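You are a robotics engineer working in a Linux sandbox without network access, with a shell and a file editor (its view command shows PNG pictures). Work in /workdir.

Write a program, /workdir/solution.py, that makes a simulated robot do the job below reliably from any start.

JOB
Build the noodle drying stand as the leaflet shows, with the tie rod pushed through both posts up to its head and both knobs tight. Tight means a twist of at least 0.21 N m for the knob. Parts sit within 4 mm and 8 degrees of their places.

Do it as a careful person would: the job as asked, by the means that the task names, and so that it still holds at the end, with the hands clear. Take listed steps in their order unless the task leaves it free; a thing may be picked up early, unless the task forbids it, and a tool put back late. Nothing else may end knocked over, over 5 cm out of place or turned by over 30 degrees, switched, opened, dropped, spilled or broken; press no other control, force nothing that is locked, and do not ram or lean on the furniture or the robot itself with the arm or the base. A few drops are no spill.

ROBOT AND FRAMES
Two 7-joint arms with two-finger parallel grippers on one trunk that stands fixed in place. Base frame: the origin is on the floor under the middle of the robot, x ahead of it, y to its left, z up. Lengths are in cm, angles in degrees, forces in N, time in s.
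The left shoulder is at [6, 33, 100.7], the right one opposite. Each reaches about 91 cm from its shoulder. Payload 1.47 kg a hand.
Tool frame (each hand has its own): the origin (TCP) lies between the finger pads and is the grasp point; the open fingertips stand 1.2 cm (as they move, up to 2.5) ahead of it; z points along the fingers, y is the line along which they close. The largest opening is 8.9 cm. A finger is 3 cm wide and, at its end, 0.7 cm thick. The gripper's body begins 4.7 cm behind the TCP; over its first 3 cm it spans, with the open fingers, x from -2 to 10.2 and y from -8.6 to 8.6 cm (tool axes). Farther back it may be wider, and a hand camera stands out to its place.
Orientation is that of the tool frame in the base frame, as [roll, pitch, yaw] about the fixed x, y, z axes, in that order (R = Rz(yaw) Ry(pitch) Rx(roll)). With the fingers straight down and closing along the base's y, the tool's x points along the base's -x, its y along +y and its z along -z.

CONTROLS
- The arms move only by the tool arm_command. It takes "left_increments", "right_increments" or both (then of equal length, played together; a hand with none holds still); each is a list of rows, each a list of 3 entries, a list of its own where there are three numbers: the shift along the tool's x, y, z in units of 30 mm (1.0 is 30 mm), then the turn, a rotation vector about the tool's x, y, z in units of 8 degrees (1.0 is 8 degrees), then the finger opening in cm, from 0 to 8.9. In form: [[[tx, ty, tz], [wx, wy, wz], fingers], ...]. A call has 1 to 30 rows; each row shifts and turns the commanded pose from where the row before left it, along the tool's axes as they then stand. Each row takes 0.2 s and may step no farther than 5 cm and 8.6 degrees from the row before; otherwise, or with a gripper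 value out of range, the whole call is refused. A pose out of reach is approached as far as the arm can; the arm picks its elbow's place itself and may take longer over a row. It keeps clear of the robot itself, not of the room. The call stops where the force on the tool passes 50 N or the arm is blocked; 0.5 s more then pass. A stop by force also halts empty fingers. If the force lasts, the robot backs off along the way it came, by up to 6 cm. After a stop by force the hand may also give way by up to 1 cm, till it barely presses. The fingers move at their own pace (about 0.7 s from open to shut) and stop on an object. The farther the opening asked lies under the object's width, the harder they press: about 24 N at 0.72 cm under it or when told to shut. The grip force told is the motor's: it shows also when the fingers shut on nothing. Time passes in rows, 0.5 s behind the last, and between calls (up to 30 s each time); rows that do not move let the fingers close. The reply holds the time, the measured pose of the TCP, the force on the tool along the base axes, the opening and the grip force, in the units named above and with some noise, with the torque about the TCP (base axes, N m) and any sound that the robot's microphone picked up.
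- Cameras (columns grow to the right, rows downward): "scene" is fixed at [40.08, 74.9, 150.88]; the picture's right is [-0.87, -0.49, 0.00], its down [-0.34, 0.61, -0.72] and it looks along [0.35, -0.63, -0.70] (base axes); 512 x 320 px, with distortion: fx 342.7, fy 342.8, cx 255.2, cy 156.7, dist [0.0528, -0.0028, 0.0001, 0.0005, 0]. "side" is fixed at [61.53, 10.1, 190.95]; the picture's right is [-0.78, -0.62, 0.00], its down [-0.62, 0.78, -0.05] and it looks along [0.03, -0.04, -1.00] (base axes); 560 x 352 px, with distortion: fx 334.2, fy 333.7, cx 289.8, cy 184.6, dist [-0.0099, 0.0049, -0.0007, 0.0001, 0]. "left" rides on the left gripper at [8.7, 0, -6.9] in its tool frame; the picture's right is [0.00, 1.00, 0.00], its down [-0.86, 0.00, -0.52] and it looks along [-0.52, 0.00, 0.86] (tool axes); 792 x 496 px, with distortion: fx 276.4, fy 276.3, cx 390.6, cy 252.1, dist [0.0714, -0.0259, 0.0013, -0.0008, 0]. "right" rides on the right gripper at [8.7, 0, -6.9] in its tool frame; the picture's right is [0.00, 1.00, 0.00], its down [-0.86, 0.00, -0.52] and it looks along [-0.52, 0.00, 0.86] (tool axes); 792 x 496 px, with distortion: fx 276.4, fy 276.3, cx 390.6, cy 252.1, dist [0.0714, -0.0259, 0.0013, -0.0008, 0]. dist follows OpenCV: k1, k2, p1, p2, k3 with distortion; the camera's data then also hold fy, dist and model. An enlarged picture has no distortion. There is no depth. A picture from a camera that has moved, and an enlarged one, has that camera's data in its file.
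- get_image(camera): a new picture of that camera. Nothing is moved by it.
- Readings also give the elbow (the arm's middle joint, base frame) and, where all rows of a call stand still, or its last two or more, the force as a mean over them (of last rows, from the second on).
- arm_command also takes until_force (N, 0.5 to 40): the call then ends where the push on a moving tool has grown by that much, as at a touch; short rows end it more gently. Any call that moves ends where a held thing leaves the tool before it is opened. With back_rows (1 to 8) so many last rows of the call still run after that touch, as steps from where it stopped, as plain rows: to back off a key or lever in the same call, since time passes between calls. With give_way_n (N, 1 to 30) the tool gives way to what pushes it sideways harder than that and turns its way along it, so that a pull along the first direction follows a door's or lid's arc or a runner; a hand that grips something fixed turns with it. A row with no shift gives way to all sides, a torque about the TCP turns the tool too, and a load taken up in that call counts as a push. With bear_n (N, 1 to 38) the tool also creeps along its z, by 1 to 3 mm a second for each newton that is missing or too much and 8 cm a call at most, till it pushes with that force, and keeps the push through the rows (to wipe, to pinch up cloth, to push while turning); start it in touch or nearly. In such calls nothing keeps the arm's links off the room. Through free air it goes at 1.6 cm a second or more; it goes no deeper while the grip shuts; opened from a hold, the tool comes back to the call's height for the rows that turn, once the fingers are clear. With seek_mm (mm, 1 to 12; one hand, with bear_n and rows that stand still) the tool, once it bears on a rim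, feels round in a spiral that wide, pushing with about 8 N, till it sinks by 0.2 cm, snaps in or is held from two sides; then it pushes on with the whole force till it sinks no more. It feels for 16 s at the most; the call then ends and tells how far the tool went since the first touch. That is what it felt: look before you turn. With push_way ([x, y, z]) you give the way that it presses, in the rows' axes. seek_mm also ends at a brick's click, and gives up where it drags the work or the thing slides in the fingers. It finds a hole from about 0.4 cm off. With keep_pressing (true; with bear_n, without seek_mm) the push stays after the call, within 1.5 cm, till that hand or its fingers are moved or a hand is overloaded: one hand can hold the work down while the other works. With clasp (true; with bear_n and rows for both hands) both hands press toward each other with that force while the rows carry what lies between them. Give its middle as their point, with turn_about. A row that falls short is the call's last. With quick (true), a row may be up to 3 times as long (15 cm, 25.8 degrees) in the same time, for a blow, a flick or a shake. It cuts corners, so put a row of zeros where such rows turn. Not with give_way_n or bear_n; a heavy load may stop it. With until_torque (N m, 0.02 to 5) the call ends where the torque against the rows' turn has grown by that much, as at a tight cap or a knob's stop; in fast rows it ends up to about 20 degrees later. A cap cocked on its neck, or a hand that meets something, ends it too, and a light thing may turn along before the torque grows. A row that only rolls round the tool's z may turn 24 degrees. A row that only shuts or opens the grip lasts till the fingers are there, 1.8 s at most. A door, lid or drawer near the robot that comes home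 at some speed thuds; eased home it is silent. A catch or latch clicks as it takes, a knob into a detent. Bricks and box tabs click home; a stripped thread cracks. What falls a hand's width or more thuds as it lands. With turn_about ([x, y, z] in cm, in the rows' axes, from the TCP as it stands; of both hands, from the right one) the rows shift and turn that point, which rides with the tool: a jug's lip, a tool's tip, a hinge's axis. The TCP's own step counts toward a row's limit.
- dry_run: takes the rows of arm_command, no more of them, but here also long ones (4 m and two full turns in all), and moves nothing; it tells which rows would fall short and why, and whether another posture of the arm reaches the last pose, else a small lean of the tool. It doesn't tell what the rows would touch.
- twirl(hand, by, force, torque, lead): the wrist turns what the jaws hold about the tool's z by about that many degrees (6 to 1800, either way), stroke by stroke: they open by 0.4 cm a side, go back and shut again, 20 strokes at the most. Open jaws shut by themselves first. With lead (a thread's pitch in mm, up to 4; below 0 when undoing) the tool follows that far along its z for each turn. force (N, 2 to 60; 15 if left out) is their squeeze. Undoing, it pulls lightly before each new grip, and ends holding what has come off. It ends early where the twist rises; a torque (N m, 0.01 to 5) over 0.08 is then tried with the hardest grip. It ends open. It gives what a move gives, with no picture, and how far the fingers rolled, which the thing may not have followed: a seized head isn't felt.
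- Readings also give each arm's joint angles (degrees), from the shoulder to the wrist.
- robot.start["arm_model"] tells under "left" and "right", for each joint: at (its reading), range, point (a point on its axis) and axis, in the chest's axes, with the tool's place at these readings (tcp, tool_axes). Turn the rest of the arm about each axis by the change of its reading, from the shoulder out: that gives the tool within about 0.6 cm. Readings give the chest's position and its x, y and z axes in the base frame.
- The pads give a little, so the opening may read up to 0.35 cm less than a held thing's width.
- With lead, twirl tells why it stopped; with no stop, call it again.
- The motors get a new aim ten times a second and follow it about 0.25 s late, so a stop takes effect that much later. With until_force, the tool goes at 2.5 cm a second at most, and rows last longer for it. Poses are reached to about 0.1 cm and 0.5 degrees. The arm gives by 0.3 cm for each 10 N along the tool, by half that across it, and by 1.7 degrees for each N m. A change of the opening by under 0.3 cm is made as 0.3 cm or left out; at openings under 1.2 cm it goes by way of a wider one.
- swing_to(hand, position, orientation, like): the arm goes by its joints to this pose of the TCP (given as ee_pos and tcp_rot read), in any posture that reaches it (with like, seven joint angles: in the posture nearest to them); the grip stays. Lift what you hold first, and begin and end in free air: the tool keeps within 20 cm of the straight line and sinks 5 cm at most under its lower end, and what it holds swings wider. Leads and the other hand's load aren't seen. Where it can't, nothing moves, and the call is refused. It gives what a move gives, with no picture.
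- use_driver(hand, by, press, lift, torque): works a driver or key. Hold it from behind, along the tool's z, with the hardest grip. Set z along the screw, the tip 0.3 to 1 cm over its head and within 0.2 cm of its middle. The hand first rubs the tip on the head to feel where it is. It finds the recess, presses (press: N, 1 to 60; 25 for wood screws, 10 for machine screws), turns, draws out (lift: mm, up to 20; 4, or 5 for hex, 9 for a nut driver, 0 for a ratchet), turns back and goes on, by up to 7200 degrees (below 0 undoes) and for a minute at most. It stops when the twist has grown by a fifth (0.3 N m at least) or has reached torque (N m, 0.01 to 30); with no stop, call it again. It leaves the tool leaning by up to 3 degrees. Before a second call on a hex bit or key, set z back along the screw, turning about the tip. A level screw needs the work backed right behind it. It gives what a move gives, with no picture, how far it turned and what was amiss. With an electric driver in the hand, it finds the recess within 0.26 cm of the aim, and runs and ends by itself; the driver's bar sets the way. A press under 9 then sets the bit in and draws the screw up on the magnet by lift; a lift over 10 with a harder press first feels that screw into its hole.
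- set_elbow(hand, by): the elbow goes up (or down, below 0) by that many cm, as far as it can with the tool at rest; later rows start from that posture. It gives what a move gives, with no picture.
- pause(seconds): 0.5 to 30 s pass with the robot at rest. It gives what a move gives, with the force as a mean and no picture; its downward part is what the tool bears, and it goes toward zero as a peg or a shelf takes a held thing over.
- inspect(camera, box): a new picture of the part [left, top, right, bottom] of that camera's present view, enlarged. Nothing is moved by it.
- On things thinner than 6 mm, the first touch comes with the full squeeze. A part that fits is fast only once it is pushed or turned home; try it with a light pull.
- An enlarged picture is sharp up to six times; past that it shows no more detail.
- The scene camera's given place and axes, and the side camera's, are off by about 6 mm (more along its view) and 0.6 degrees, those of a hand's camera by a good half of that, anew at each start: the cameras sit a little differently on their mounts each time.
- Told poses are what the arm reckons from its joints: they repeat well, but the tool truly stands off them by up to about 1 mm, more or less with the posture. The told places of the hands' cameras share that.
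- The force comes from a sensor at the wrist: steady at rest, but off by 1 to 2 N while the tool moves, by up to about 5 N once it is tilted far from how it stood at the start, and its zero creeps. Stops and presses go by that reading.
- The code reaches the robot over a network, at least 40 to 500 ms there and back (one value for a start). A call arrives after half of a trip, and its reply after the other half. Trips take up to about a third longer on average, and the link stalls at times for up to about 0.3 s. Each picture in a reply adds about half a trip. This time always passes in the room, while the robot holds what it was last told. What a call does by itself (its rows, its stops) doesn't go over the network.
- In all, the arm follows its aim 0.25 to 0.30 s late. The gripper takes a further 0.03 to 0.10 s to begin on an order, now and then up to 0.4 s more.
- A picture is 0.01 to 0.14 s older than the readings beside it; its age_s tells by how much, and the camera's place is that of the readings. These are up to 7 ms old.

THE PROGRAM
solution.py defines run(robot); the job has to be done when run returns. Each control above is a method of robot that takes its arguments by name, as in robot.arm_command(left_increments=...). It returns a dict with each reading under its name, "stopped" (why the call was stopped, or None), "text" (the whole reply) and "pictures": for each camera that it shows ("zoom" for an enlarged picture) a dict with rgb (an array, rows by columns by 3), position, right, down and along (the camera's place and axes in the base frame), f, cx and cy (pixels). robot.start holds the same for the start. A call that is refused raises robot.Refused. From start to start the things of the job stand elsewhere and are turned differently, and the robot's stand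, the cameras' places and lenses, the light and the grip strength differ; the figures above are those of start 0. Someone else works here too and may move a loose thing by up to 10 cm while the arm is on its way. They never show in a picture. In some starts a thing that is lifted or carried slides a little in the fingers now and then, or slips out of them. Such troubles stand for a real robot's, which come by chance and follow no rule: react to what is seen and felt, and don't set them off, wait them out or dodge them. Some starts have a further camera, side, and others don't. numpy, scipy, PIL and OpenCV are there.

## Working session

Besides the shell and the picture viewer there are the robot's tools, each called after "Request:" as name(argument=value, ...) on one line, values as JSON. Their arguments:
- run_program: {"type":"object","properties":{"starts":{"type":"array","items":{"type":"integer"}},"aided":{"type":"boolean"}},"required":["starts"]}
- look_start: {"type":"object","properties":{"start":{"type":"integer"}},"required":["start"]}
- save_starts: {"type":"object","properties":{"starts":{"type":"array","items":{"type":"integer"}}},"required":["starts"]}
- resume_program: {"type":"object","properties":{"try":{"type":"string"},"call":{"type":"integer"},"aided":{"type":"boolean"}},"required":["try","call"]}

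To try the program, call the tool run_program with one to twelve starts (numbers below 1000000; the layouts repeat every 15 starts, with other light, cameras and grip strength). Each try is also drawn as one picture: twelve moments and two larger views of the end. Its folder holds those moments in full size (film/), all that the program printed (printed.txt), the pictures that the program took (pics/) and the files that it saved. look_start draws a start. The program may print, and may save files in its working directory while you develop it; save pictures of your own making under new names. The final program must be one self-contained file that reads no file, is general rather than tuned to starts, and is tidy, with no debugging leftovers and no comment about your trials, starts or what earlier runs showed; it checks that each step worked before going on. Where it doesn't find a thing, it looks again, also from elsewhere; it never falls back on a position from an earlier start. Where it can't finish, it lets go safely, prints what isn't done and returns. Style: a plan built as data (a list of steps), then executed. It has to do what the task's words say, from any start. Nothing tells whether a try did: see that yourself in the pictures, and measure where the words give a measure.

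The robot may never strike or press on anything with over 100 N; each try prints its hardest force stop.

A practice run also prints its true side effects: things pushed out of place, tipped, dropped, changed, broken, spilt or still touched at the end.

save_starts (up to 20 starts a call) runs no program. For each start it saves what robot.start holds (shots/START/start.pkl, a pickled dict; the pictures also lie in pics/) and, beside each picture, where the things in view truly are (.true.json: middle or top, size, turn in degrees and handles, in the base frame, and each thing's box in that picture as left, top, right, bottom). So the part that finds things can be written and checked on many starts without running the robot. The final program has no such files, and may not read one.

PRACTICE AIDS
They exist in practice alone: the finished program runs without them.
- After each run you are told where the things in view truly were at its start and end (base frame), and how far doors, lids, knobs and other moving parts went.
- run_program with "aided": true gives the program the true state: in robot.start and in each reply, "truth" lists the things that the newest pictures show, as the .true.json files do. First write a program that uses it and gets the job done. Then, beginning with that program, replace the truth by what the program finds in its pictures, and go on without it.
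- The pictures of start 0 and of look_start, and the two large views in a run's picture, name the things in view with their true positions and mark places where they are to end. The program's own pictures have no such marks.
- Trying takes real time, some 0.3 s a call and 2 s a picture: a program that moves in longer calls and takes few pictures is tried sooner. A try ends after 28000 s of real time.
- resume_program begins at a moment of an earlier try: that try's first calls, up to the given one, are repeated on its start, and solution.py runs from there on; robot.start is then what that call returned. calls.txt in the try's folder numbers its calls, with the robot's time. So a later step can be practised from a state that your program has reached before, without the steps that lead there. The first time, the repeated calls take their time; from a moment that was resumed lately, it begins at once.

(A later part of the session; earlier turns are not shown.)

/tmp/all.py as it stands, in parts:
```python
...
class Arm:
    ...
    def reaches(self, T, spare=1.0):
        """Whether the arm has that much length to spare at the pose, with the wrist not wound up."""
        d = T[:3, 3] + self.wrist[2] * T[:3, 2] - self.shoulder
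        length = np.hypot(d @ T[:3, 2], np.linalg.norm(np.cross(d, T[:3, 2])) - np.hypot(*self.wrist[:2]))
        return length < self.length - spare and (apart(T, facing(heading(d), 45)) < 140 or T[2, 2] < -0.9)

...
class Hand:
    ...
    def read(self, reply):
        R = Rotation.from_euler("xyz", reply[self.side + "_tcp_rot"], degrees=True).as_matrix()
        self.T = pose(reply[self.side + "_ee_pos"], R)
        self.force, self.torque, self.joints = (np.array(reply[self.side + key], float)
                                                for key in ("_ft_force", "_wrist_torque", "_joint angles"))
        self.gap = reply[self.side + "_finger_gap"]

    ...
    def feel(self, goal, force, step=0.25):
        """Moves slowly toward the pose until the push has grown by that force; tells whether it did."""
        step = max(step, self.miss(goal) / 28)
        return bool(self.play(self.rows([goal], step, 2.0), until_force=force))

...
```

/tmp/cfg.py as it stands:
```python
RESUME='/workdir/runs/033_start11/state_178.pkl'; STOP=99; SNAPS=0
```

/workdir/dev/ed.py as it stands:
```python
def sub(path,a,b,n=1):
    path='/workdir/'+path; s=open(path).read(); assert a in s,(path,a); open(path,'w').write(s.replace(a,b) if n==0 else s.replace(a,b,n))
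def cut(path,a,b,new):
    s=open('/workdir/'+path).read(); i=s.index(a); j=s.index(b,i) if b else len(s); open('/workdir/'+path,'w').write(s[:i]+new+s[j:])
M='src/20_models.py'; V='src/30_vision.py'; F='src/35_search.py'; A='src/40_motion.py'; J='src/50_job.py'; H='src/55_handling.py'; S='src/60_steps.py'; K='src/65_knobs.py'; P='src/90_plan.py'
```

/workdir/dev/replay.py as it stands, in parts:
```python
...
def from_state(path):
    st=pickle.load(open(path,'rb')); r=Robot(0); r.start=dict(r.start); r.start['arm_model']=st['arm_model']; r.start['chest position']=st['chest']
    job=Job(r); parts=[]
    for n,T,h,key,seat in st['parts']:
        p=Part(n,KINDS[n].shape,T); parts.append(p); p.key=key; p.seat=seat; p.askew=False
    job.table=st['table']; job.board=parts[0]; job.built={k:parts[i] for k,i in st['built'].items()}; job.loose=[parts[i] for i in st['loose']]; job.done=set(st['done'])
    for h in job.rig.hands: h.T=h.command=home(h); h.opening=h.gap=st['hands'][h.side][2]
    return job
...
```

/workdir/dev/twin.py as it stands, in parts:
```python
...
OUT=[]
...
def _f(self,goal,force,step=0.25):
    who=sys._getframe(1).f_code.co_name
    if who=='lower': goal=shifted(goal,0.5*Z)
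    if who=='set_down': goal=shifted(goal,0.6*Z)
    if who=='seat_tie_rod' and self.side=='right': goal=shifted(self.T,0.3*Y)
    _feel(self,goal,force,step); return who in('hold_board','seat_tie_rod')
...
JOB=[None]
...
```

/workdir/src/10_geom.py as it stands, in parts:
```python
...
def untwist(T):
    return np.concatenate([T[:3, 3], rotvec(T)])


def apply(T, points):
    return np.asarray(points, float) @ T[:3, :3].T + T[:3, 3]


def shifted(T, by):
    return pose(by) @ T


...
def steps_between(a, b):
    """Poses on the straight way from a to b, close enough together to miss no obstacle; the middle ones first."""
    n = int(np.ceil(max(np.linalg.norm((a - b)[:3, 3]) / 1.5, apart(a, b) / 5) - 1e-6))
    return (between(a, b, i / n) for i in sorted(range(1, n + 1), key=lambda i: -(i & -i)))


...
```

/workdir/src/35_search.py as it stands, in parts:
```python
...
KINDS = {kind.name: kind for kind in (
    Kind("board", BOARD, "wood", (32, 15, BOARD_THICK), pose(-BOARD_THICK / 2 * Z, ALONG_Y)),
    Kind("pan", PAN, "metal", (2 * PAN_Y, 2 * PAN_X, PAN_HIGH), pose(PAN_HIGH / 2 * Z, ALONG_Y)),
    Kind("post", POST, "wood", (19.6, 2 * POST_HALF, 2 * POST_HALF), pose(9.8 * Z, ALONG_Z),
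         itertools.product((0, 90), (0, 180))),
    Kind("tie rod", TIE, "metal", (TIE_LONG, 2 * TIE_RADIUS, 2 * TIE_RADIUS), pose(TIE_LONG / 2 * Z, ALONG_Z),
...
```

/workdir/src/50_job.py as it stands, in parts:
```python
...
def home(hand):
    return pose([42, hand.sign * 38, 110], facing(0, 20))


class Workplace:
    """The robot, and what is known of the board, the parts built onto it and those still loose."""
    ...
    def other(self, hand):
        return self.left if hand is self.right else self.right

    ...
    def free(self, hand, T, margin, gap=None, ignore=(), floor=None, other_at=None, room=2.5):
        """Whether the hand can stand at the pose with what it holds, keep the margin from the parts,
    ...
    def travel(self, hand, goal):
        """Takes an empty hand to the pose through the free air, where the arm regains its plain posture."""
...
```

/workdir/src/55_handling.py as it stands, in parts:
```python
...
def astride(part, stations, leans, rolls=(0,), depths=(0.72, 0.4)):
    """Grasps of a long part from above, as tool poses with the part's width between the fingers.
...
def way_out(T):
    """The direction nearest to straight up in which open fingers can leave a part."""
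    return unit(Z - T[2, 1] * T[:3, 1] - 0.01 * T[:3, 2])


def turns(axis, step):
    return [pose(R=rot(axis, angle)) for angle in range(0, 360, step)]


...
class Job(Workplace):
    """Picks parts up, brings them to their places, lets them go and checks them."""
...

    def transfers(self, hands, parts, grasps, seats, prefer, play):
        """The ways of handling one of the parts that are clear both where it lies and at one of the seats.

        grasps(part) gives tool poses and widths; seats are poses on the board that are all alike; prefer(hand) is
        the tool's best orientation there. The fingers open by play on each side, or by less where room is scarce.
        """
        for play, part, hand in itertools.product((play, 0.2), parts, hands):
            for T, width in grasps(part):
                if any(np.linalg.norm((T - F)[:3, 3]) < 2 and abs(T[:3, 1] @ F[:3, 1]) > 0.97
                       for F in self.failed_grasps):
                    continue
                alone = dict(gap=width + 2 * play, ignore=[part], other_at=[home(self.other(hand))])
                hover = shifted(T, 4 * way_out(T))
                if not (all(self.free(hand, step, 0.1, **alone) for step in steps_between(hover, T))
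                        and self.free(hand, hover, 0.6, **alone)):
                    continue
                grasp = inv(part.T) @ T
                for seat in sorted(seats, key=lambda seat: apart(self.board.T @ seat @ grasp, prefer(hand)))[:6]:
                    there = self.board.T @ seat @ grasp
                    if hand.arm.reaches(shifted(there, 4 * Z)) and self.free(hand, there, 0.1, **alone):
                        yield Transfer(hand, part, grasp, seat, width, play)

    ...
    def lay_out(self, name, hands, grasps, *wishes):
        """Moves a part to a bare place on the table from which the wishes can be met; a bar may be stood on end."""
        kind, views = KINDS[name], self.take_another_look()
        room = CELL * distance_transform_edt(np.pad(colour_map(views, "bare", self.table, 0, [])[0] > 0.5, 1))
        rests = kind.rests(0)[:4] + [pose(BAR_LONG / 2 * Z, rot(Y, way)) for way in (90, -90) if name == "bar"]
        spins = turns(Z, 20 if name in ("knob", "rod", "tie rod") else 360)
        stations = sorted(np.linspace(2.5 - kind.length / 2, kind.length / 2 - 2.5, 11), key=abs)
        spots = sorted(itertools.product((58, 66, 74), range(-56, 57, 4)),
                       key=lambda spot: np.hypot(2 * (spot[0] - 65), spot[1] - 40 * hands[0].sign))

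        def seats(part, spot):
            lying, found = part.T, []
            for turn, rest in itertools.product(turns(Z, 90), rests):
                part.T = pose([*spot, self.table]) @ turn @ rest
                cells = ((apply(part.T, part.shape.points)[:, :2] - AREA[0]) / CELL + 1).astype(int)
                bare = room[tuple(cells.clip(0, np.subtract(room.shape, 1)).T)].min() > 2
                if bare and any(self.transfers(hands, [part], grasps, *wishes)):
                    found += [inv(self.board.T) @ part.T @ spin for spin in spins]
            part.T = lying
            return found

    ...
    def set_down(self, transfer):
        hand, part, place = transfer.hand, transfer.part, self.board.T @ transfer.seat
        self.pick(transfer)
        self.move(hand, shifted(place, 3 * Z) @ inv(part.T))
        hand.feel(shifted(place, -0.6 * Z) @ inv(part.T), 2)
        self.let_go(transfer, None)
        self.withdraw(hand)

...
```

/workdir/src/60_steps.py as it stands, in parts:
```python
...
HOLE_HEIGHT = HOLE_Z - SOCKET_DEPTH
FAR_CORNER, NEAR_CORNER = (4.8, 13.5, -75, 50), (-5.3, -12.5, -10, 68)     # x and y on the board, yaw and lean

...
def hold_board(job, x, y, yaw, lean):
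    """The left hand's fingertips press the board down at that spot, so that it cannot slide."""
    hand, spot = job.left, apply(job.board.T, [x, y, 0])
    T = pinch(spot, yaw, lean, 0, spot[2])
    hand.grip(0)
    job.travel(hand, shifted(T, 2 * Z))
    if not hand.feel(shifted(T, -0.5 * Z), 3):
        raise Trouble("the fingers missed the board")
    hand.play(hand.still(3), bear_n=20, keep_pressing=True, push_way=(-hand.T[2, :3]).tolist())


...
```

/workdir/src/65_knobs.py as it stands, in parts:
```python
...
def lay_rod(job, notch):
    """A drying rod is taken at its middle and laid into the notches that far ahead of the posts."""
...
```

```bash
cd /workdir && python3 - <<'EOF'
import sys; sys.path.insert(0,'dev')
from ed import *
sub(S,"(-5.3, -12.5, -10, 68)","(-5.8, -11.5, -25, 68)")
sub(S,"""    job.travel(hand, shifted(T, 2 * Z))
    if not hand.feel""","""    job.travel(hand, shifted(T, 1.2 * Z))
    if not hand.feel""")
EOF
(python3 dev/twin.py "range(0,8)" > /tmp/tw1.txt 2>&1 &) ; python3 dev/twin.py "range(8,15)" > /tmp/tw2.txt 2>&1; sleep 30; cat /tmp/tw1.txt /tmp/tw2.txt; ls runs/035_start113/state_*
```

```text
0 done 28s

1 done 26s
== right post    drop right at [ 69.6 -13.9  87.4] z[ 1.  0. -0.] x[0. 0. 1.] UNEASY
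2 done 23s
== right post    drop right at [ 69.8 -14.2  87.4] z[ 1.   0.1 -0. ] x[0. 0. 1.] UNEASY
3 done 25s

4 done 24s
== right post    pick right post at [ 67.4 -17.6  76.9] z[ 0.  0. -1.] y[ 0. -1.  0.] play 0.20
5 done 24s

6 done 23s

7 done 23s
== right post    drop right at [ 69.8 -10.8  87.4] z[ 1.   0.1 -0. ] x[0. 0. 1.] UNEASY
8 done 26s

9 done 26s

10 done 24s

11 done 23s

12 done 25s

13 done 23s

14 done 24s

runs/035_start113/state_027.pkl
runs/035_start113/state_052.pkl
runs/035_start113/state_078.pkl
runs/035_start113/state_104.pkl
runs/035_start113/state_134.pkl
runs/035_start113/state_158.pkl
runs/035_start113/state_183.pkl
runs/035_start113/state_212.pkl
runs/035_start113/state_241.pkl
runs/035_start113/state_270.pkl
runs/035_start113/state_350.pkl
runs/035_start113/state_382.pkl
runs/035_start113/state_455.pkl
runs/035_start113/state_477.pkl
runs/035_start113/state_508.pkl
runs/035_start113/state_531.pkl
runs/035_start113/state_553.pkl
runs/035_start113/state_575.pkl
runs/035_start113/state_597.pkl
runs/035_start113/state_637.pkl
runs/035_start113/state_665.pkl
runs/035_start113/state_693.pkl
runs/035_start113/state_721.pkl
runs/035_start113/state_749.pkl
```

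```bash
cd /workdir && cat dev/replay.py; grep -n "step\|trouble" runs/035_start113/log.txt | tail -30; cat dbuild.sh build.sh
```

```text
"""Twin from a saved state: replay.py state.pkl [steps] [v]"""
import sys; args=sys.argv[1:]; sys.argv=['x']; __name__='m'
exec(open('/workdir/dev/twin.py').read())
def from_state(path):
    st=pickle.load(open(path,'rb')); r=Robot(0); r.start=dict(r.start); r.start['arm_model']=st['arm_model']; r.start['chest position']=st['chest']
    job=Job(r); parts=[]
    for n,T,h,key,seat in st['parts']:
        p=Part(n,KINDS[n].shape,T); parts.append(p); p.key=key; p.seat=seat; p.askew=False
    job.table=st['table']; job.board=parts[0]; job.built={k:parts[i] for k,i in st['built'].items()}; job.loose=[parts[i] for i in st['loose']]; job.done=set(st['done'])
    for h in job.rig.hands: h.T=h.command=home(h); h.opening=h.gap=st['hands'][h.side][2]
    return job
_go=Hand.go
def _g(self,*goals,**k):
    if self.load and len(args)>2: OUT.append(f'      carry {self.load.name} '+' '.join(str((g@self.load.T)[:3,3]) for g in goals))
    _go(self,*goals,**k)
Hand.go=_g
if args:
    job=from_state(args[0]); n=int(args[1]) if len(args)>1 else 99
    first=[i for i,s in enumerate(PLAN) if s[1] not in job.done][0]; PLAN[:]=PLAN[:first+n]; ATTEMPTS=1
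    play(job,len(args)>2)
585:!!!!! trouble at call 488 the rod slipped out of the fingers | play:777 < go:785 < pick:1285 < lay_rod:1859 < carry_out:1927
768:!!!!! trouble at call 619 the rod is off its place by [-0.01 -0.02 -0.38] cm | confirm:1393 < lay_rod:1872 < carry_out:1927
818:!!!!! trouble at call 651 no grasp of the rod is clear | plan:1220 < lay_rod:1854 < carry_out:1927
864:!!!!! trouble at call 679 no grasp of the rod is clear | plan:1220 < lay_rod:1854 < carry_out:1927
910:!!!!! trouble at call 707 no grasp of the rod is clear | plan:1220 < lay_rod:1854 < carry_out:1927
956:!!!!! trouble at call 735 no grasp of the rod is clear | plan:1220 < lay_rod:1854 < carry_out:1927
1002:!!!!! trouble at call 763 no grasp of the rod is clear | plan:1220 < lay_rod:1854 < carry_out:1927
#!/bin/bash
# usage: dbuild.sh [state file to resume or -] [stop step] [snaps 0/1] [extra file]
cd /workdir; R=None; [ -n "$1" ] && [ "$1" != "-" ] && R="'/workdir/$1'"
echo "RESUME=$R; STOP=${2:-99}; SNAPS=${3:-1}" > /tmp/cfg.py
./build.sh /tmp/cfg.py dev/hooks.py dev/devrun.py $4
#!/bin/bash
# usage: build.sh [extra dev files]  -> solution.py
cd /workdir; cat src/*.py "$@" > solution.py; python3 -m py_compile solution.py
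```

```bash
cd /workdir && sed -n 755,830p runs/035_start113/log.txt | cut -c1-260; time python3 dev/replay.py runs/035_start113/state_665.pkl 1 v
```

```text
* board 0.95 196 [ 0.02  0.02 -0.01 -0.   -0.   -0.02]
* measure bar 0.75 497 [ 0.17 -0.03 -0.16  0.74 -0.72 -0.13] | est-true [-0.02 -0.11 -0.06] notched bar yaw -89.0 tilt 0
* bar on board [  0.06 -13.08  16.93  -0.74   0.55  -0.53]
* measure rod 0.92 205 [-0.08 -0.13  0.14  0.91  0.3  -0.11] | est-true [-0.02 -0.03  0.06] drying rod yaw -179.0 tilt 90
* aim error [-0.14 -0.17  0.22  0.8  -0.16 -0.05]
  #614 1287s arm_c l [59.76  2.43 99.18] f [-0.6  0.6  0.2] tq [-0.08  0.01  0.07] gap 1.16 q [  -8   20   28  103   51   52 -101] 1  
  #615 1289s arm_c l [59.7   2.47 97.54] f [-0.8  0.5  0.8] tq [-0.06  0.01  0.03] gap 1.16 q [  -8   21   28  104   51   50 -102] 10 {'until_force': 2} ["stopped in row 10 (left hand): the force on the tool changed by as much as was asked; the commanded pose 
* lowered to 0.07 [-0.07 -0.05  0.02  0.07  0.14 -0.12]
  #616 1291s arm_c l [59.7   2.46 97.53] f [-0.5  0.4  0.3] tq [-0.07  0.02  0.06] gap 1.88 q [  -8   21   28  104   52   50 -102] 1  
  #617 1292s arm_c l [ 59.37   2.5  102.48] f [-0.5  0.4  0.2] tq [-0.09  0.01  0.05] gap 1.88 q [ -8  17  28 102  50  55 -97] 3  
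* board 0.96 240 [ 0.02 -0.02 -0.01  0.   -0.    0.01]
* measure rod 0.89 270 [ 0.42 -0.03  0.   -0.22 -1.24  0.  ] | est-true [-0.02 -0.04 -0.35] drying rod yaw -178.0 tilt 90
* rod lies [-0.01 -0.02 -0.38 -1.07  0.12  0.2 ]
!!!!! trouble at call 619 the rod is off its place by [-0.01 -0.02 -0.38] cm | confirm:1393 < lay_rod:1872 < carry_out:1927
  #620 1295s arm_c r [ 52.77  -7.38 108.09] f [ 0.8 -1.4 -0.3] tq [0.1  0.01 0.16] gap 4.08 q [ 16 -15  17 132 -58  27  79] 1  
  #621 1298s swing r [ 41.99 -38.02 109.96] f [ 0.7 -0.8  0.2] tq [0.1  0.11 0.03] gap 4.08 q [ -5 -39  -4 135   1  63  -8]   
  #622 1299s arm_c l [ 59.39   2.49 107.98] f [-0.4  0.4 -0.1] tq [-0.1   0.01  0.06] gap 1.88 q [ -8  14  27  97  48  60 -91] 2  
  #623 1301s swing l [ 41.97  38.05 110.01] f [0.4 0.7 0.1] tq [-0.13  0.06 -0.01] gap 1.88 q [ -5 -38  -4 135   0  64  -8]   
  #624 1304s swing l [ 47.99   7.94 108.03] f [-0.1  0.8 -0.1] tq [-0.13  0.   -0.08] gap 1.88 q [-11 -34  44 144 -25  17  58]   
  #626 1307s swing l [ 63.   33.  108.1] f [ 0.   0.6 -0.2] tq [-0.11  0.   -0.01] gap 1.88 q [ -7  -3   7 112   1  43  -1]   
  #628 1311s swing l [ 62.96   8.06 108.05] f [ 0.1  0.6 -0.2] tq [-0.12  0.01 -0.02] gap 1.88 q [ 25   9   2  97 -17  50  36]   
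  #630 1314s swing l [ 41.9   38.1  110.02] f [ 0.2  0.4 -0.1] tq [-0.09  0.03  0.  ] gap 1.88 q [ -5 -39  -4 135   0  63  -8]   
  #631 1316s swing r [ 48.04  -8.   108.02] f [ 0.5 -1.5 -0.1] tq [0.1  0.02 0.16] gap 4.08 q [-11 -34  44 144 -25  17  58]   
  #633 1320s swing r [ 62.99 -32.89 108.06] f [ 0.9 -0.8  0.1] tq [0.09 0.11 0.04] gap 4.08 q [ -7  -3   7 112   1  43   0]   
  #635 1323s swing r [ 62.96  -7.83 108.  ] f [ 0.6 -0.7 -0.3] tq [0.07 0.08 0.04] gap 4.08 q [ 28   9   0  96 -16  50  35]   
  #637 1327s swing r [ 42.07 -37.91 109.95] f [ 0.6 -0.9  0.4] tq [0.11 0.09 0.03] gap 4.08 q [ -5 -38  -3 135   1  64  -8]   
* board 0.96 361 [-0.01  0.01  0.03  0.    0.   -0.03]
* measure rod 0.93 1107 [ 0.03 -0.   -0.04 -0.1  -0.08 -0.  ] | est-true [-0.06 -0.08 -0.03] drying rod yaw -178.0 tilt 90
* rod lies [ 0.07 -0.04 -0.09  0.19 -0.15  0.02]
* measure rod 0.89 1000 [ 0.04 -0.04 -0.09 -0.12 -0.01 -0.  ] | est-true [-0.04 -0.11 -0.07] drying rod yaw -179.0 tilt 90
* rod lies [-0.01 -0.11 -0.13  0.18 -0.13 -0.02]
* measure rod 0.86 936 [ 0.08 -0.03  0.04 -0.13  0.17 -0.  ] | est-true [-0.07 -0.01 -0.04] drying rod yaw -178.0 tilt 90
* rod lies [ 0.06  0.02 -0.1   0.21  0.04 -0.01]
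* measure rod 0.92 1087 [ 0.05 -0.04 -0.   -0.11 -0.02 -0.  ] | est-true [-0.07 -0.07 -0.05] drying rod yaw -179.0 tilt 90
* rod lies [ 0.05 -0.09 -0.11  0.07  0.02 -0.04]
* measure rod 0.95 1002 [-0.3  -0.01 -0.04 -0.04  1.15 -0.  ] | est-true [-0.04  0.02 -0.02] drying rod yaw -178.0 tilt 90
* rod lies [-0.02  0.03 -0.08  0.07  0.12  0.24]
* views board | est-true [-0.03 -0.05  0.13] base board yaw -88.0 tilt 0
* stock rod 0.88 436 | est-true [-0.19 -0.07  0.11] drying rod yaw 93.0 tilt 90
* loose [('rod', [72.3, 18.6, 74.7])]
===== drying rod at +3.6 cm from call 637 t 1327
  #638 1331s swing l [ 47.94   8.03 108.07] f [-0.2  0.7 -0.2] tq [-0.11 -0.02 -0.06] gap 1.88 q [-12 -35  44 144 -24  17  58]   
  #640 1335s swing l [ 63.04  32.94 108.06] f [0.  0.6 0.1] tq [-0.12  0.03 -0.01] gap 1.88 q [ -7  -3   7 112   1  42   0]   
  #642 1339s swing l [ 63.02   8.05 107.95] f [-0.1  0.5 -0.1] tq [-0.1  0.   0. ] gap 1.88 q [ 28   9   0  97 -16  50  35]   
  #644 1343s swing l [ 42.02  37.98 110.01] f [0.2 0.5 0. ] tq [-0.1   0.04  0.  ] gap 1.88 q [ -5 -38  -4 135   0  64  -8]   
  #645 1345s swing r [ 48.02  -7.86 108.01] f [ 0.5 -1.4  0. ] tq [0.11 0.04 0.15] gap 4.08 q [-12 -34  44 143 -25  17  59]   
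  #647 1348s swing r [ 63.08 -33.02 108.02] f [ 0.8 -1.   0.2] tq [0.1  0.11 0.04] gap 4.08 q [ -7  -3   7 112   1  43  -1]   
  #649 1352s swing r [ 63.01  -8.18 108.04] f [ 0.6 -1.1  0.1] tq [0.12 0.07 0.06] gap 4.08 q [ 26   9   1  97 -16  50  35]   
  #651 1356s swing r [ 42.06 -38.01 110.02] f [ 0.6 -0.8  0.3] tq [0.1  0.09 0.03] gap 4.08 q [ -5 -38  -4 135   0  64  -8]   
* board 0.96 372 [ 0.01  0.    0.01  0.   -0.    0.02]
* measure rod 0.93 1107 [ 0.03  0.   -0.    0.02  0.03  0.  ] | est-true [-0.04 -0.08 -0.05] drying rod yaw -178.0 tilt 90
* rod lies [ 0.07 -0.04 -0.12  0.22 -0.15 -0.  ]
* measure rod 0.90 1003 [ 0.   -0.01  0.03  0.02 -0.02  0.  ] | est-true [-0.03 -0.13 -0.07] drying rod yaw -179.0 tilt 90
* rod lies [-0.02 -0.14 -0.14  0.17 -0.13 -0.05]
* measure rod 0.85 931 [ 0.02  0.   -0.    0.03  0.06 -0.  ] | est-true [-0.05 -0.01 -0.05] drying rod yaw -178.0 tilt 90
* rod lies [ 0.06  0.02 -0.12  0.26  0.04 -0.03]
* measure rod 0.92 1085 [ 0.01 -0.01 -0.    0.01 -0.04  0.  ] | est-true [-0.07 -0.06 -0.05] drying rod yaw -179.0 tilt 90
* rod lies [ 0.05 -0.09 -0.12  0.05  0.02 -0.07]
* measure rod 0.91 958 [ 0.04 -0.   -0.    0.02  0.02 -0.  ] | est-true [-0.03  0.02 -0.05] drying rod yaw -178.0 tilt 90
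* rod lies [-0.02  0.03 -0.12  0.09  0.12  0.22]
* views board | est-true [-0.01 -0.05  0.14] base board yaw -88.0 tilt 0
* stock rod 0.87 431 | est-true [-0.2  -0.07  0.1 ] drying rod yaw 93.0 tilt 90
* loose [('rod', [72.3, 18.6, 74.7])]
!!!!! trouble at call 651 no grasp of the rod is clear | plan:1220 < lay_rod:1854 < carry_out:1927
  #652 1362s swing l [ 48.12  39.95 108.1 ] f [ 0.1  0.8 -0.1] tq [-0.12  0.   -0.06] gap 1.88 q [ -5 -41  -2 159  31   9 -36]   
  #654 1366s swing l [ 63.01  33.04 108.08] f [ 0.   0.7 -0.1] tq [-0.13  0.01 -0.02] gap 1.88 q [ -2  -3   2 112   0  43   0]   
  #656 1369s swing l [ 63.01   7.97 108.07] f [0.1 0.6 0.1] tq [-0.11  0.04  0.  ] gap 1.88 q [ 25   9   3  96 -17  51  35]   
  #658 1372s swing l [ 41.97  38.04 110.  ] f [ 0.1  0.4 -0.1] tq [-0.09  0.03  0.01] gap 1.88 q [ -5 -38  -4 135   1  63  -8]   
  #659 1374s swing r [ 48.06 -39.92 108.06] f [ 0.5 -1.3 -0.5] tq [ 0.08 -0.03  0.14] gap 4.08 q [ -5 -42  -2 159  30   9 -35]   
  #661 1378s swing r [ 63.   -32.99 107.99] f [ 0.8 -0.8  0. ] tq [0.08 0.09 0.04] gap 4.08 q [ -1  -3   1 112   0  43   0]   
  #663 1381s swing r [ 63.06  -7.97 108.05] f [ 0.7 -0.8 -0.1] tq [0.08 0.06 0.03] gap 4.08 q [ 26   9   1  96 -16  50  35]   
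  #665 1384s swing r [ 41.99 -38.01 110.02] f [ 0.7 -0.5  0.3] tq [0.05 0.1  0.02] gap 4.08 q [ -5 -39  -4 135   0  63  -8]   
* board 0.95 353 [ 0.01 -0.02  0.02  0.   -0.   -0.  ]
* measure rod 0.84 809 [ 0.02 -0.   -0.08  0.   -0.4   0.  ] | est-true [-0.04 -0.02 -0.05] drying rod yaw -178.0 tilt 90
* rod lies [ 0.07  0.04 -0.14 -0.17 -0.15 -0.  ]
* measure rod 0.90 912 [-0.03  0.   -0.04 -0.03 -0.14  0.  ] | est-true [-0.04 -0.1  -0.02] drying rod yaw -179.0 tilt 90
 FAILED 2s
== tie rod still up to its head
== posts upright
!! the fingers did not close on the knob grip_knob:43 < true_up:152 < carry_out:45
real	0m3.007s
user	0m3.133s
sys	0m0.048s
```

```bash
cd /workdir && sed -i "s/job.done=set(st\['done'\])/job.done=set(st['done'])|({'still tied'} if 'upright' in st['done'] else set())/" dev/replay.py && time python3 dev/replay.py runs/035_start113/state_665.pkl 1 v; cat dev/devrun.py dev/hooks.py | head -150
```

```text
 FAILED 4s
== drying rod at +3.6 cm
!! no grasp of the rod is clear plan:96 < lay_rod:168 < carry_out:45

class Stop(Exception): pass
STEPS=[0]
def note(*things):
    if things and isinstance(things[0],str) and things[0]=='step':
        job,name=things[1:]
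        save_state(job)
        log('=====',name,'from call',NCALL[0],'t %.0f'%NOW[0]); 
        STEPS[0]+=1
        if STEPS[0]>STOP: raise Stop()
        return
    if things and isinstance(things[0],str) and things[0]=='trouble':
        tb=traceback.extract_tb(things[1].__traceback__)
        log('!!!!! trouble at call',NCALL[0],things[1],'|',' < '.join(f'{f.name}:{f.lineno}' for f in tb[::-1][:6])); print('   at call',NCALL[0]); return
    txt=[]; part=views=scene=None
    for t in things:
        if isinstance(t,Part): part=t; txt.append(t.name)
        elif isinstance(t,list) and t and isinstance(t[0],View): views=t
        elif isinstance(t,list) and t and isinstance(t[0],Part): scene=t
        elif isinstance(t,float): txt.append('%.2f'%t)
        else: txt.append(str(t))
    if part is not None and TRUTH[0] and views:
        T=part.pose_in(views[-1]); mid={'post':[0,0,11.2],'tie rod':[0,0,13.6],"tie rod's head":[0,0,13.6],'bar':[0,0,1],'knob':[0,0,1.1],'pan':[0,0,1.1],'board':[0,0,-1.1]}.get(part.name,[0,0,0])
        c=apply(T,mid); tt=min(TRUTH[0],key=lambda t:np.linalg.norm(np.array(t['centre'])-c))
        txt.append(f"| est-true {c-tt['centre']} {tt['name']} yaw {tt['yaw']} tilt {tt['tilt']}")
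    log('*',*txt)
    if views and part is not None:
        fn=f'dbg_{NCALL[0]:03d}_'+part.name.replace(" ","").replace("'","")
        if SNAPS>=0: pickle.dump(dict(views=[dict(pic=v.pic,side=v.side,mount=vars(v.mount),tools=v.tools,gaps=v.gaps,T=v.T) for v in views],scene=[(p.name,p.T,p.hand.side if p.hand else None) for p in scene+([] if part in scene else [part])],part=scene.index(part) if part in scene else len(scene),truth=TRUTH[0]),open(fn+'.pkl','wb'))
        if SNAPS>0: Image.fromarray(np.vstack([draw(v,[part]+scene[:1],scene) for v in views[-2:]])).save(fn+'.jpg',quality=85)
def save_state(job):
    if job.board is None: return
    parts=job.scene; idx={id(p):k for k,p in enumerate(parts)}
    st=dict(table=job.table,parts=[(p.name,p.T,p.hand.side if p.hand else None,p.key,p.seat) for p in parts],built={k:idx[id(p)] for k,p in job.built.items()},loose=[idx[id(p)] for p in job.loose],done=set(job.done),
            hands={h.side:(h.mount.T,h.mount.margin,h.opening,h.mount.cast) for h in job.rig.hands},ncall=NCALL[0],arm_model=job.rig.robot.start['arm_model'],chest=job.rig.robot.start['chest position'])
    pickle.dump(st,open(f'state_{NCALL[0]:03d}.pkl','wb'))
def load_state(robot,path):
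    st=pickle.load(open(path,'rb')); robot.start.setdefault('arm_model',st['arm_model']); robot.start.setdefault('chest position',st['chest'])
    job=Job(robot); H={h.side:h for h in job.rig.hands}; parts=[]
    for n,T,h,key,seat in st['parts']:
        p=Part(n,KINDS[n].shape,T); parts.append(p); p.key=key; p.seat=seat; p.askew=False
        if h: p.hand=H[h]; H[h].load=p; p.gap=H[h].gap
    job.table=st['table']; job.board=parts[0]; job.built={k:parts[i] for k,i in st['built'].items()}; job.loose=[parts[i] for i in st['loose']]; job.done=set(st['done'])
    for s,(T,m,o,c) in st['hands'].items(): H[s].mount.cast=c; H[s].mount.T=T; H[s].mount.margin=m; H[s].opening=o
    NCALL[0]=st['ncall']
    return job
def run(robot):
    job=Job(robot) if not RESUME else load_state(robot,RESUME)
    try: carry_out(job)
    except Stop: pass
    except Exception:
        print(traceback.format_exc()[-900:]); log(traceback.format_exc())
    print('end at call',NCALL[0],'t %.0f'%NOW[0],'cpu %.0f'%time.process_time())

# ================================================================ development hooks
import pickle, os, time, traceback
from PIL import Image
np.set_printoptions(precision=2, suppress=True, linewidth=200)
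NCALL=[0]; NOW=[0]; TRUTH=[None]; VERBOSE=[1]
LOG=open('log.txt','w',buffering=1)
def log(*a): print(*a,file=LOG)
_call=Rig.call
def _c(self,name,**a):
    r=_call(self,name,**a); NCALL[0]+=1
    if 't' in r: NOW[0]=r['t']
    if r.get('truth'): TRUTH[0]=r['truth']
    if name not in ('get_image','inspect','dry_run'):
        side=a.get('hand') or ('left' if 'left_increments' in a else 'right' if 'right_increments' in a else None)
        extra=[l for l in r['text'].split('\n') if not l.startswith(('t:','left_','right_','chest')) and 'joints allow' not in l]
        for h in self.hands:
            if side in (None,h.side) and (VERBOSE[0] or extra):
                log(f'  #{NCALL[0]} {NOW[0]:.0f}s {name[:5]} {h.side[0]}',h.T[:3,3],'f',h.force,'tq',h.torque,'gap',h.gap,'q',h.joints.round().astype(int),len(a.get(h.side+'_increments',[])) or '',{k:v for k,v in a.items() if 'incre' not in k and k not in('hand','position','orientation','like')} or '',[e[:400] for e in extra] or '')
    return r
Rig.call=_c
_vi=View.__init__
def _v(self,picture,mount,tools,gaps):
    _vi(self,picture,mount,tools,gaps); self.pic=dict(picture); self.gaps=gaps
    self.side=min(tools,key=lambda s:np.linalg.norm(apply(tools[s],EYE)-self.told[:3,3])) if tools else None
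View.__init__=_v
def draw(view,parts,scene,scale=2,reach=2):
    im=cv2.resize(view.rgb.astype(np.uint8),None,fx=scale,fy=scale,interpolation=cv2.INTER_CUBIC)
    for p in parts:
        e=Edges(view,p,scene,reach)
        if not len(e.P): continue
        uv=view.project(apply(p.pose_in(view),e.P)); h=e.hits()
        for (u,v),ok in zip(uv,h):
            cv2.circle(im,(int(((u+.5)*scale-.5)*16),int(((v+.5)*scale-.5)*16)),14,(0,255,0) if ok else (255,0,255),-1,cv2.LINE_AA,4)
    return im
def snap(name,view,parts,scene):
    Image.fromarray(draw(view,parts,scene)).save(f'dbg_{NCALL[0]:03d}_{name}.jpg',quality=88)
real	0m4.606s
user	0m4.722s
sys	0m0.052s
```

```bash
cd /workdir && cat > /tmp/t.py <<'EOF'
import sys; sys.argv=['x']
src=open('/workdir/dev/replay.py').read(); exec(src[:src.index('if args:')].replace("args=sys.argv[1:]","args=[]"))
job=from_state('runs/035_start113/state_665.pkl'); JOB[0]=job
print(untwist(job.board.T))
rod=job.loose[0]; print(untwist(inv(job.board.T)@rod.T), apply(inv(job.board.T)@rod.T,[[0,0,-16],[0,0,16]]), rod.T)
kind=KINDS['rod']
stations = sorted(np.linspace(2.5 - kind.length / 2, kind.length / 2 - 2.5, 11), key=abs)
for hand in job.rig.hands:
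  for play in (0.5,0.2):
    for st in stations:
      for lean in (45,20,0,60):
        for roll in (0,30,-30):
          for T,w in astride(rod,[st],[lean],[roll]):
            alone=dict(gap=w+2*play,ignore=[rod],other_at=[home(job.other(hand))])
            if job.free(hand,T,0.1,**alone):
                hover=shifted(T,4*way_out(T))
                print(hand.side,play,round(st,1),lean,roll,T[:3,3],T[:3,2],all(job.free(hand, step, 0.1, **alone) for step in steps_between(hover, T)),job.free(hand, hover, 0.6, **alone))
EOF
python3 /tmp/t.py | head -70
```

```text
[69.3  1.6 77.  -0.  -0.   1.5]
[ 3.5 16.9 -2.2 -1.2 90.   1.2] [[-12.5  16.5  -2.2]
 [ 19.5  17.4  -2.3]] [[-0.  -0.1  1.  72.3]
 [-0.   1.   0.1 18.7]
 [-1.  -0.  -0.  74.7]
 [ 0.   0.   0.   1. ]]
left 0.5 -13.4 45 0 [58.3 17.9 77.1] [ 0.7  0.  -0.7] True False
left 0.5 -13.4 60 0 [57.6 17.8 76.9] [ 0.9  0.  -0.5] True True
left 0.2 -13.4 45 0 [58.3 17.9 77.1] [ 0.7  0.  -0.7] True False
left 0.2 -13.4 60 0 [57.6 17.8 76.9] [ 0.9  0.  -0.5] True True
right 0.5 -13.4 45 0 [58.3 17.9 77.1] [ 0.7  0.  -0.7] True False
right 0.5 -13.4 60 0 [57.6 17.8 76.9] [ 0.9  0.  -0.5] True True
right 0.2 -13.4 45 0 [58.3 17.9 77.1] [ 0.7  0.  -0.7] True False
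right 0.2 -13.4 60 0 [57.6 17.8 76.9] [ 0.9  0.  -0.5] True True
```

```bash
cd /workdir && cat > /tmp/t.py <<'EOF'
import sys; sys.argv=['x']
src=open('/workdir/dev/replay.py').read(); exec(src[:src.index('if args:')].replace("args=sys.argv[1:]","args=[]"))
job=from_state('runs/035_start113/state_665.pkl'); JOB[0]=job
_t=Job.transfers
def tr(self,hands,parts,grasps,seats,*a):
    n=0
    print('transfers',[h.side for h in hands],parts[0].T[:3,3],len(seats),sys._getframe(1).f_code.co_name)
    for t in _t(self,hands,parts,grasps,seats,*a):
        print('   yield'); yield t
Job.transfers=tr
try: lay_rod(job,3.6)
except Trouble as e: print(e)
print('\n'.join(OUT))
EOF
python3 /tmp/t.py | head -70; grep -n "^AREA\|^CELL" src/*.py; cat src/35_search.py
```

```text
transfers ['left', 'right'] [72.3 18.7 74.7] 144 plan
transfers ['left', 'right'] [66.  40.  74.6] 144 seats
   yield
transfers ['left', 'right'] [66.  40.  74.6] 144 seats
   yield
transfers ['left', 'right'] [72.3 18.7 74.7] 36 lay_out
transfers ['left', 'right'] [66.  44.  74.6] 144 seats
   yield
transfers ['left', 'right'] [66.  44.  74.6] 144 seats
   yield
transfers ['left', 'right'] [72.3 18.7 74.7] 36 lay_out
transfers ['left', 'right'] [66.  48.  74.6] 144 seats
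   yield
transfers ['left', 'right'] [66.  48.  74.6] 144 seats
   yield
transfers ['left', 'right'] [72.3 18.7 74.7] 36 lay_out
transfers ['left', 'right'] [72.3 18.7 74.7] 144 plan
no grasp of the rod is clear

src/35_search.py:4:AREA, CELL = np.array([[53.0, -66.0], [96.0, 66.0]]), 0.25

# ---------------------------------------------------------------- finding parts

AREA, CELL = np.array([[53.0, -66.0], [96.0, 66.0]]), 0.25


class Kind:
    """A kind of part: its colour, and the box (length, width, height) that it about fills.

    spine is that box's pose in the part's frame. lies are the rolls about the box's length, each with a turn on
    the table, after which the part looks different. lift is how high it lies over the table, in its holder.
    """

    def __init__(self, name, shape, colour, size, spine, lies=((0, 0),), lift=0.0):
        self.name, self.shape, self.colour, self.spine = name, shape, colour, spine
        self.length, self.width, self.height = size
        self.lies, self.lift = list(lies), lift

    def breadth(self, roll):
        return self.height if roll % 180 == 90 else self.width

    def rests(self, lift):
        """The poses in which the part can lie along x, that high over the origin; the plain one first."""
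        return [pose((lift + self.breadth(roll + 90) / 2) * Z, rot(Z, turn) @ rot(X, roll)) @ inv(self.spine)
                for roll, turn in self.lies]

    def twins(self, T):
        """The poses in which the part fills about the same box as at T."""
        return [T @ self.spine @ pose(R=rot(Z, turn) @ rot(X, roll)) @ inv(self.spine) for roll, turn in self.lies]


ALONG_Y, ALONG_Z = rot(Z, -90), rot(Y, -90)
KINDS = {kind.name: kind for kind in (
    Kind("board", BOARD, "wood", (32, 15, BOARD_THICK), pose(-BOARD_THICK / 2 * Z, ALONG_Y)),
    Kind("pan", PAN, "metal", (2 * PAN_Y, 2 * PAN_X, PAN_HIGH), pose(PAN_HIGH / 2 * Z, ALONG_Y)),
    Kind("post", POST, "wood", (19.6, 2 * POST_HALF, 2 * POST_HALF), pose(9.8 * Z, ALONG_Z),
         itertools.product((0, 90), (0, 180))),
    Kind("tie rod", TIE, "metal", (TIE_LONG, 2 * TIE_RADIUS, 2 * TIE_RADIUS), pose(TIE_LONG / 2 * Z, ALONG_Z),
         [(0, 0), (0, 180)], lift=1.2),
    Kind("bar", BAR, "dark", (BAR_LONG, 2 * BAR_HALF, BAR_HIGH), pose(BAR_HIGH / 2 * Z),
         [(roll, 0) for roll in range(0, 360, 90)]),
    Kind("knob", KNOB, "red", (2 * KNOB_RADIUS, 2 * KNOB_RADIUS, KNOB_HIGH), pose(KNOB_HIGH / 2 * Z),
         [(0, 0), (180, 0)] + [(90, turn) for turn in range(0, 360, 45)]),
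    Kind("rod", ROD, "wood", (ROD_LONG, 2 * ROD_RADIUS, 2 * ROD_RADIUS), pose(R=ALONG_Z), lift=1.2))}


def resting_doubt(part):
    """The doubt about a loose part's pose. In a holder its slope is a little open; askew, its height too."""
    lift, tilt = (0.8, 4) if part.askew else (0.05, 0.2 if KINDS[part.name].lift else 0)
    return lambda T: doubt([1, 1, lift], [tilt, tilt, 3], pose(KINDS[part.name].spine[:3, 3], T[:3, :3].T))


def colour_map(views, colour, table, height, known):
    """How far each cell, that high over the table, has the colour; and which are seen apart from the known parts."""
    cells = np.stack(np.meshgrid(*(np.arange(a, b, CELL) for a, b in AREA.T), [table + height], indexing="ij"), -1)
    cells = cells[:, :, 0]
    total, weight = np.zeros(cells.shape[:2]), np.zeros(cells.shape[:2])
    for view in views:
        sight = view.camera[:3, 3] - cells
        behind = (cells - sight * height / sight[..., 2:])[::2, ::2] + [CELL / 2, CELL / 2, 0]
        seen = view.shows(behind.reshape(-1, 3), known, 0.2).reshape(behind.shape[:2])
        seen = np.kron(seen, np.ones((2, 2), bool))
        if seen.sum() < 100:
            continue
        c = np.log(view.sample(view.rgb, view.project(cells)).clip(0) + 4)
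        c = np.stack([c[..., 0] - c[..., 2], c[..., 0] - c[..., 1], c.mean(2)], -1)
        bluest = c[seen][c[seen][:, 0] < np.percentile(c[seen][:, 0], 40)]
        warm, red, bright = np.moveaxis(c - np.median(bluest, axis=0), -1, 0)
        margins = {"wood": (warm - 0.6, bright + 0.2, 0.72 - red), "dark": (warm - 0.45, -0.05 - bright, 0.85 - red),
                   "red": (red - 0.72,), "metal": (warm - 0.2, 0.65 - warm, bright + 0.2), "bare": (0.25 - warm,)}
        steep = seen * (sight[..., 2] / np.linalg.norm(sight, axis=2)) ** 12
        total += steep * (0.5 + 5 * np.min(margins[colour], axis=0)).clip(0, 1)
        weight += steep
    return (total / np.maximum(weight, 1e-12)).astype(np.float32), weight > 0


def patches(kind, views, table, known, most):
    """The best patches that have the kind's colour and outline: how well they do, and their poses on the table."""
    shade, seen = colour_map(views, kind.colour, table, kind.lift + 0.8 * kind.height, known)
    n = int((np.hypot(kind.length, kind.width) / 2 + 2) / CELL)
    u, v = np.mgrid[-n:n + 1, -n:n + 1] * CELL
    yaws, scores = np.arange(-90, 90, 2 if kind.length > 5 else 90), []
    for c, s in zip(np.cos(np.radians(yaws)), np.sin(np.radians(yaws))):
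        end, side = np.abs(u * c + v * s) - kind.length / 2, np.abs(v * c - u * s) - kind.width / 2
        inside, flanks, ends = (end < 0) & (side < 0), (end < 0) & (side > 0.3) & (side < 1.3), \
            (side < 0) & (end > 0.3) & (end < 1.8)
        kernel = inside / inside.sum() - 0.8 * flanks / flanks.sum() - 0.2 * ends / ends.sum()
        scores.append(cv2.filter2D(np.where(seen, shade, 0.25).astype(np.float32), -1, kernel.astype(np.float32),
                                   borderType=cv2.BORDER_CONSTANT))
    best, yaw = np.max(scores, axis=0), yaws[np.argmax(scores, axis=0)]
    x, y = np.indices(best.shape) * CELL + AREA[0][:, None, None]
    found = []
    while len(found) < most and best.max() > 0.4:
        at = np.unravel_index(best.argmax(), best.shape)
        T = pose([x[at], y[at], table], rot(Z, yaw[at]))
        found.append((best[at], T))
        u, v = ((x - x[at]) * T[0, k] + (y - y[at]) * T[1, k] for k in (0, 1))
        best[(np.abs(u) < kind.length * 0.8) & (np.abs(v) < kind.width / 2 + 1)] = 0
    return found


def best_fit(part, guesses, doubt_at, views, scene):
    """Fits the part from each guessed pose and keeps the best, or the first of equals.
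    Returns the share and number of matches."""
    results = []
    for guess in guesses:
        part.T = guess
        share, count = fit([(view, part) for view in views], {part: doubt_at(guess)}, scene)
        if part.shape.rod:
            reach = min(6 * np.sqrt(inv(doubt_at(guess))[2, 2]), 3)
            part.T = part.T @ pose(end_shift(part, views, scene, reach) * Z)
        merit = share * count / (count + 20) + 0.2 * spots_seen(part, views, scene) + 0.02 * (not results)
        results.append((merit, share, count, part.T))
    _, share, count, part.T = max(results, key=lambda result: result[0])
    return share, count


def slides(part, reach):
    """Small motions of a loose part; up to that far along its length, which its long edges do not show."""
    spine = part.T @ KINDS[part.name].spine
    return nudges(pose(spine[:3, 3], rot(Z, heading(spine[:3, 0]))), (0 if part.shape.rod else reach, 0.8, 0), 3 * Z)


def identify(kind, patch, views, scene):
    """The part that best explains a patch, and the share of its edges that match. It may lie askew on other things."""
    flat, askew = (Part(kind.name, kind.shape, patch @ kind.rests(1.2)[0]) for _ in range(2))
    flat.askew = False
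    share, count = best_fit(flat, [patch @ rest for rest in kind.rests(kind.lift)], resting_doubt(flat), views, scene)
    results = [(share * (count > 40), flat)]
    if results[0][0] < 0.8:
        guesses = likeliest(askew, nudges(askew.T @ kind.spine, (0, 1.2, 2), (0, 9, 3)), views, scene, 3)
        twins = [twin for guess in guesses for twin in kind.twins(guess)]
        share, count = best_fit(askew, twins, resting_doubt(askew), views, scene)
        if apply(askew.T, kind.shape.points)[:, 2].min() > patch[2, 3] - 0.5:
            results.append((share * (count > 40) - 0.08, askew))
    return max(results, key=lambda result: result[0])


def find(kind, views, table, scene, most):
    """Up to that many parts of the kind that are not in the scene yet, the surest first."""
    candidates, found = [], []
    for likeness, patch in patches(kind, views, table, scene, most + 2):
        share, part = identify(kind, patch, views, scene)
        note("found", part, likeness, share, part.askew, untwist(part.T @ kind.spine))
        if share > 0.5 and share + likeness > 1.2:
            candidates.append((share + likeness, part))
    for _, part in sorted(candidates, key=lambda candidate: -candidate[0]):
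        if not any(touch(part.shape, part.T, other.shape, other.T, -0.35) for other in scene + found):
            found.append(part)
    return found[:most]
```

```bash
cd /workdir && python3 - <<'EOF'
import sys; sys.path.insert(0,'dev')
from ed import *
sub(H,"""turns(Z, 20 if name in ("knob", "rod", "tie rod") else 360)""","""turns(Z, 10 if name in ("knob", "rod", "tie rod") else 360)""")
sub(H,"""found += [inv(self.board.T) @ part.T @ spin for spin in spins]""","""found += [inv(self.board.T) @ shifted(part.T, 0.2 * Z) @ spin for spin in spins]""")
sub(H,"""hand.feel(shifted(place, -0.6 * Z) @ inv(part.T), 2)""","""hand.feel(shifted(place, -0.8 * Z) @ inv(part.T), 2)""")
sub('dev/twin.py',"if who=='set_down': goal=shifted(goal,0.6*Z)","if who=='set_down': goal=shifted(goal,0.6*Z)")
EOF
time python3 dev/replay.py runs/035_start113/state_665.pkl 1 v; cat dev/t_stray.py
```

```text
 FAILED 5s
== drying rod at +3.6 cm
!! no grasp of the rod is clear plan:96 < lay_rod:168 < carry_out:45
"""Planning of recoveries in the twin."""
import sys; args=sys.argv[1:]; sys.argv=['x']; __name__='m'
exec(open('/workdir/dev/twin.py').read())
FULL=list(PLAN)
def case(n,name,lie,yaw,xy,upto,lift=0):
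    job=make(n,n); kind=KINDS[name]
    stepi=[i for i,s in enumerate(FULL) if s[0].startswith(upto)][0]
    # build what comes before directly
    def put(nm,key,T,pick=-1):
        ps=sorted([p for p in job.loose if p.name==nm],key=lambda p:p.T[1,3]); p=ps[pick]; job.loose.remove(p); p.T=job.board.T@T; p.key=key; p.seat=T; job.built[key]=p
    for s in FULL[1:stepi]:
        k=s[1]; job.done.add(k)
        if k=='pan': put('pan',k,np.eye(4))
        elif k=='tie rod': put('tie rod',k,pose([0,-SOCKET_Y-POST_HALF,HOLE_HEIGHT],rot(X,-90)))
        elif k[0]=='post': put('post',k,pose([0,k[1]*SOCKET_Y,-SOCKET_DEPTH]))
        elif k[0]=='bar': put('bar',k,pose([0,k[1]*SOCKET_Y,SHOULDER_Z-SOCKET_DEPTH]))
        elif k[0]=='knob': put('knob',k,pose([0,k[1]*SOCKET_Y,SHOULDER_Z+BAR_HIGH-SOCKET_DEPTH]),-1 if k[1]>0 else 0)
        elif k[0]=='rod': put('rod',k,pose([k[1],0,SHOULDER_Z-SOCKET_DEPTH+NOTCH_FLOOR+ROD_RADIUS],rot(X,90)),0)
    ps=[p for p in job.loose if p.name==name]
    for p in ps[1:]: job.loose.remove(p)
    p=ps[0]; p.T=pose([*xy,74],rot(Z,yaw))@kind.rests(lift)[lie]; p.askew=True
    PLAN[:]=FULL[:stepi+1]; t=time.time(); play(job,False,'') if 0 else None
    import io; JOB[0]=job; OUT.clear()
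    with contextlib.redirect_stdout(io.StringIO()): carry_out(job)
    print(f'--- {name} lie {lie} yaw {yaw} at {xy} for {upto}:','OK' if FULL[stepi][1] in job.done else 'FAILED','%.0fs'%(time.time()-t)); print('\n'.join(dict.fromkeys(l[:170] for l in OUT if not l.startswith('=='))),flush=True)
ATTEMPTS=1
for a in args: eval(f'case({a})')
real	0m5.101s
user	0m5.220s
sys	0m0.039s
```

```bash
cd /workdir && cat > /tmp/t.py <<'EOF'
import sys; sys.argv=['x']
src=open('/workdir/dev/replay.py').read(); exec(src[:src.index('if args:')].replace("args=sys.argv[1:]","args=[]"))
job=from_state('runs/035_start113/state_665.pkl'); JOB[0]=job
_f=Workplace.free
def fr(self,hand,T,margin,**k):
    r=_f(self,hand,T,margin,**k)
    fm=sys._getframe(1)
    if fm.f_code.co_name=='transfers' and fm.f_back.f_back.f_code.co_name=='lay_out' and (r or 'there' in fm.f_locals and T is fm.f_locals['there']): print(hand.side,T[:3,3],T[:3,2],T[:3,1],margin,r,hand.arm.reaches(T))
    return r
Workplace.free=fr
_t=Job.transfers
def tr(self,*a):
    for t in _t(self,*a): yield t
Job.transfers=tr
try: lay_rod(job,3.6)
except Trouble as e: print(e)
print(job.table, job.failed_grasps)
EOF
python3 /tmp/t.py | head -70
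```

```text
left [57.6 17.8 80.9] [ 0.9  0.  -0.5] [ 0.1 -1.   0. ] 0.6 True True
left [66.4 25.2 76.9] [-0.1  0.9 -0.5] [ 1.  -0.  -0.2] 0.1 False True
left [66.  25.2 77. ] [-0.   0.9 -0.5] [ 1. -0. -0.] 0.1 False True
right [57.6 17.8 80.9] [ 0.9  0.  -0.5] [ 0.1 -1.   0. ] 0.6 True True
left [57.6 17.8 80.9] [ 0.9  0.  -0.5] [ 0.1 -1.   0. ] 0.6 True True
left [66.4 25.2 76.9] [-0.1  0.9 -0.5] [ 1.  -0.  -0.2] 0.1 False True
left [66.  25.2 77. ] [-0.   0.9 -0.5] [ 1. -0. -0.] 0.1 False True
right [57.6 17.8 80.9] [ 0.9  0.  -0.5] [ 0.1 -1.   0. ] 0.6 True True
left [57.6 17.8 80.9] [ 0.9  0.  -0.5] [ 0.1 -1.   0. ] 0.6 True True
left [66.4 29.2 76.9] [-0.1  0.9 -0.5] [ 1.  -0.  -0.2] 0.1 False True
left [66.7 29.2 76.9] [-0.2  0.9 -0.5] [ 0.9 -0.  -0.3] 0.1 False True
left [66.  29.2 77. ] [-0.   0.9 -0.5] [ 1. -0. -0.] 0.1 False True
right [57.6 17.8 80.9] [ 0.9  0.  -0.5] [ 0.1 -1.   0. ] 0.6 True True
left [57.6 17.8 80.9] [ 0.9  0.  -0.5] [ 0.1 -1.   0. ] 0.6 True True
left [66.4 29.2 76.9] [-0.1  0.9 -0.5] [ 1.  -0.  -0.2] 0.1 False True
left [66.7 29.2 76.9] [-0.2  0.9 -0.5] [ 0.9 -0.  -0.3] 0.1 False True
left [66.  29.2 77. ] [-0.   0.9 -0.5] [ 1. -0. -0.] 0.1 False True
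right [57.6 17.8 80.9] [ 0.9  0.  -0.5] [ 0.1 -1.   0. ] 0.6 True True
left [57.6 17.8 80.9] [ 0.9  0.  -0.5] [ 0.1 -1.   0. ] 0.6 True True
left [66.4 33.2 76.9] [-0.1  0.9 -0.5] [ 1.  -0.  -0.2] 0.1 False True
left [66.7 33.2 76.9] [-0.2  0.9 -0.5] [ 0.9 -0.  -0.3] 0.1 False True
left [66.  33.2 77. ] [-0.   0.9 -0.5] [ 1. -0. -0.] 0.1 False True
right [57.6 17.8 80.9] [ 0.9  0.  -0.5] [ 0.1 -1.   0. ] 0.6 True True
left [57.6 17.8 80.9] [ 0.9  0.  -0.5] [ 0.1 -1.   0. ] 0.6 True True
left [66.4 33.2 76.9] [-0.1  0.9 -0.5] [ 1.  -0.  -0.2] 0.1 False True
left [66.7 33.2 76.9] [-0.2  0.9 -0.5] [ 0.9 -0.  -0.3] 0.1 False True
left [66.  33.2 77. ] [-0.   0.9 -0.5] [ 1. -0. -0.] 0.1 False True
right [57.6 17.8 80.9] [ 0.9  0.  -0.5] [ 0.1 -1.   0. ] 0.6 True True
no grasp of the rod is clear
74.0394521928605 []
```

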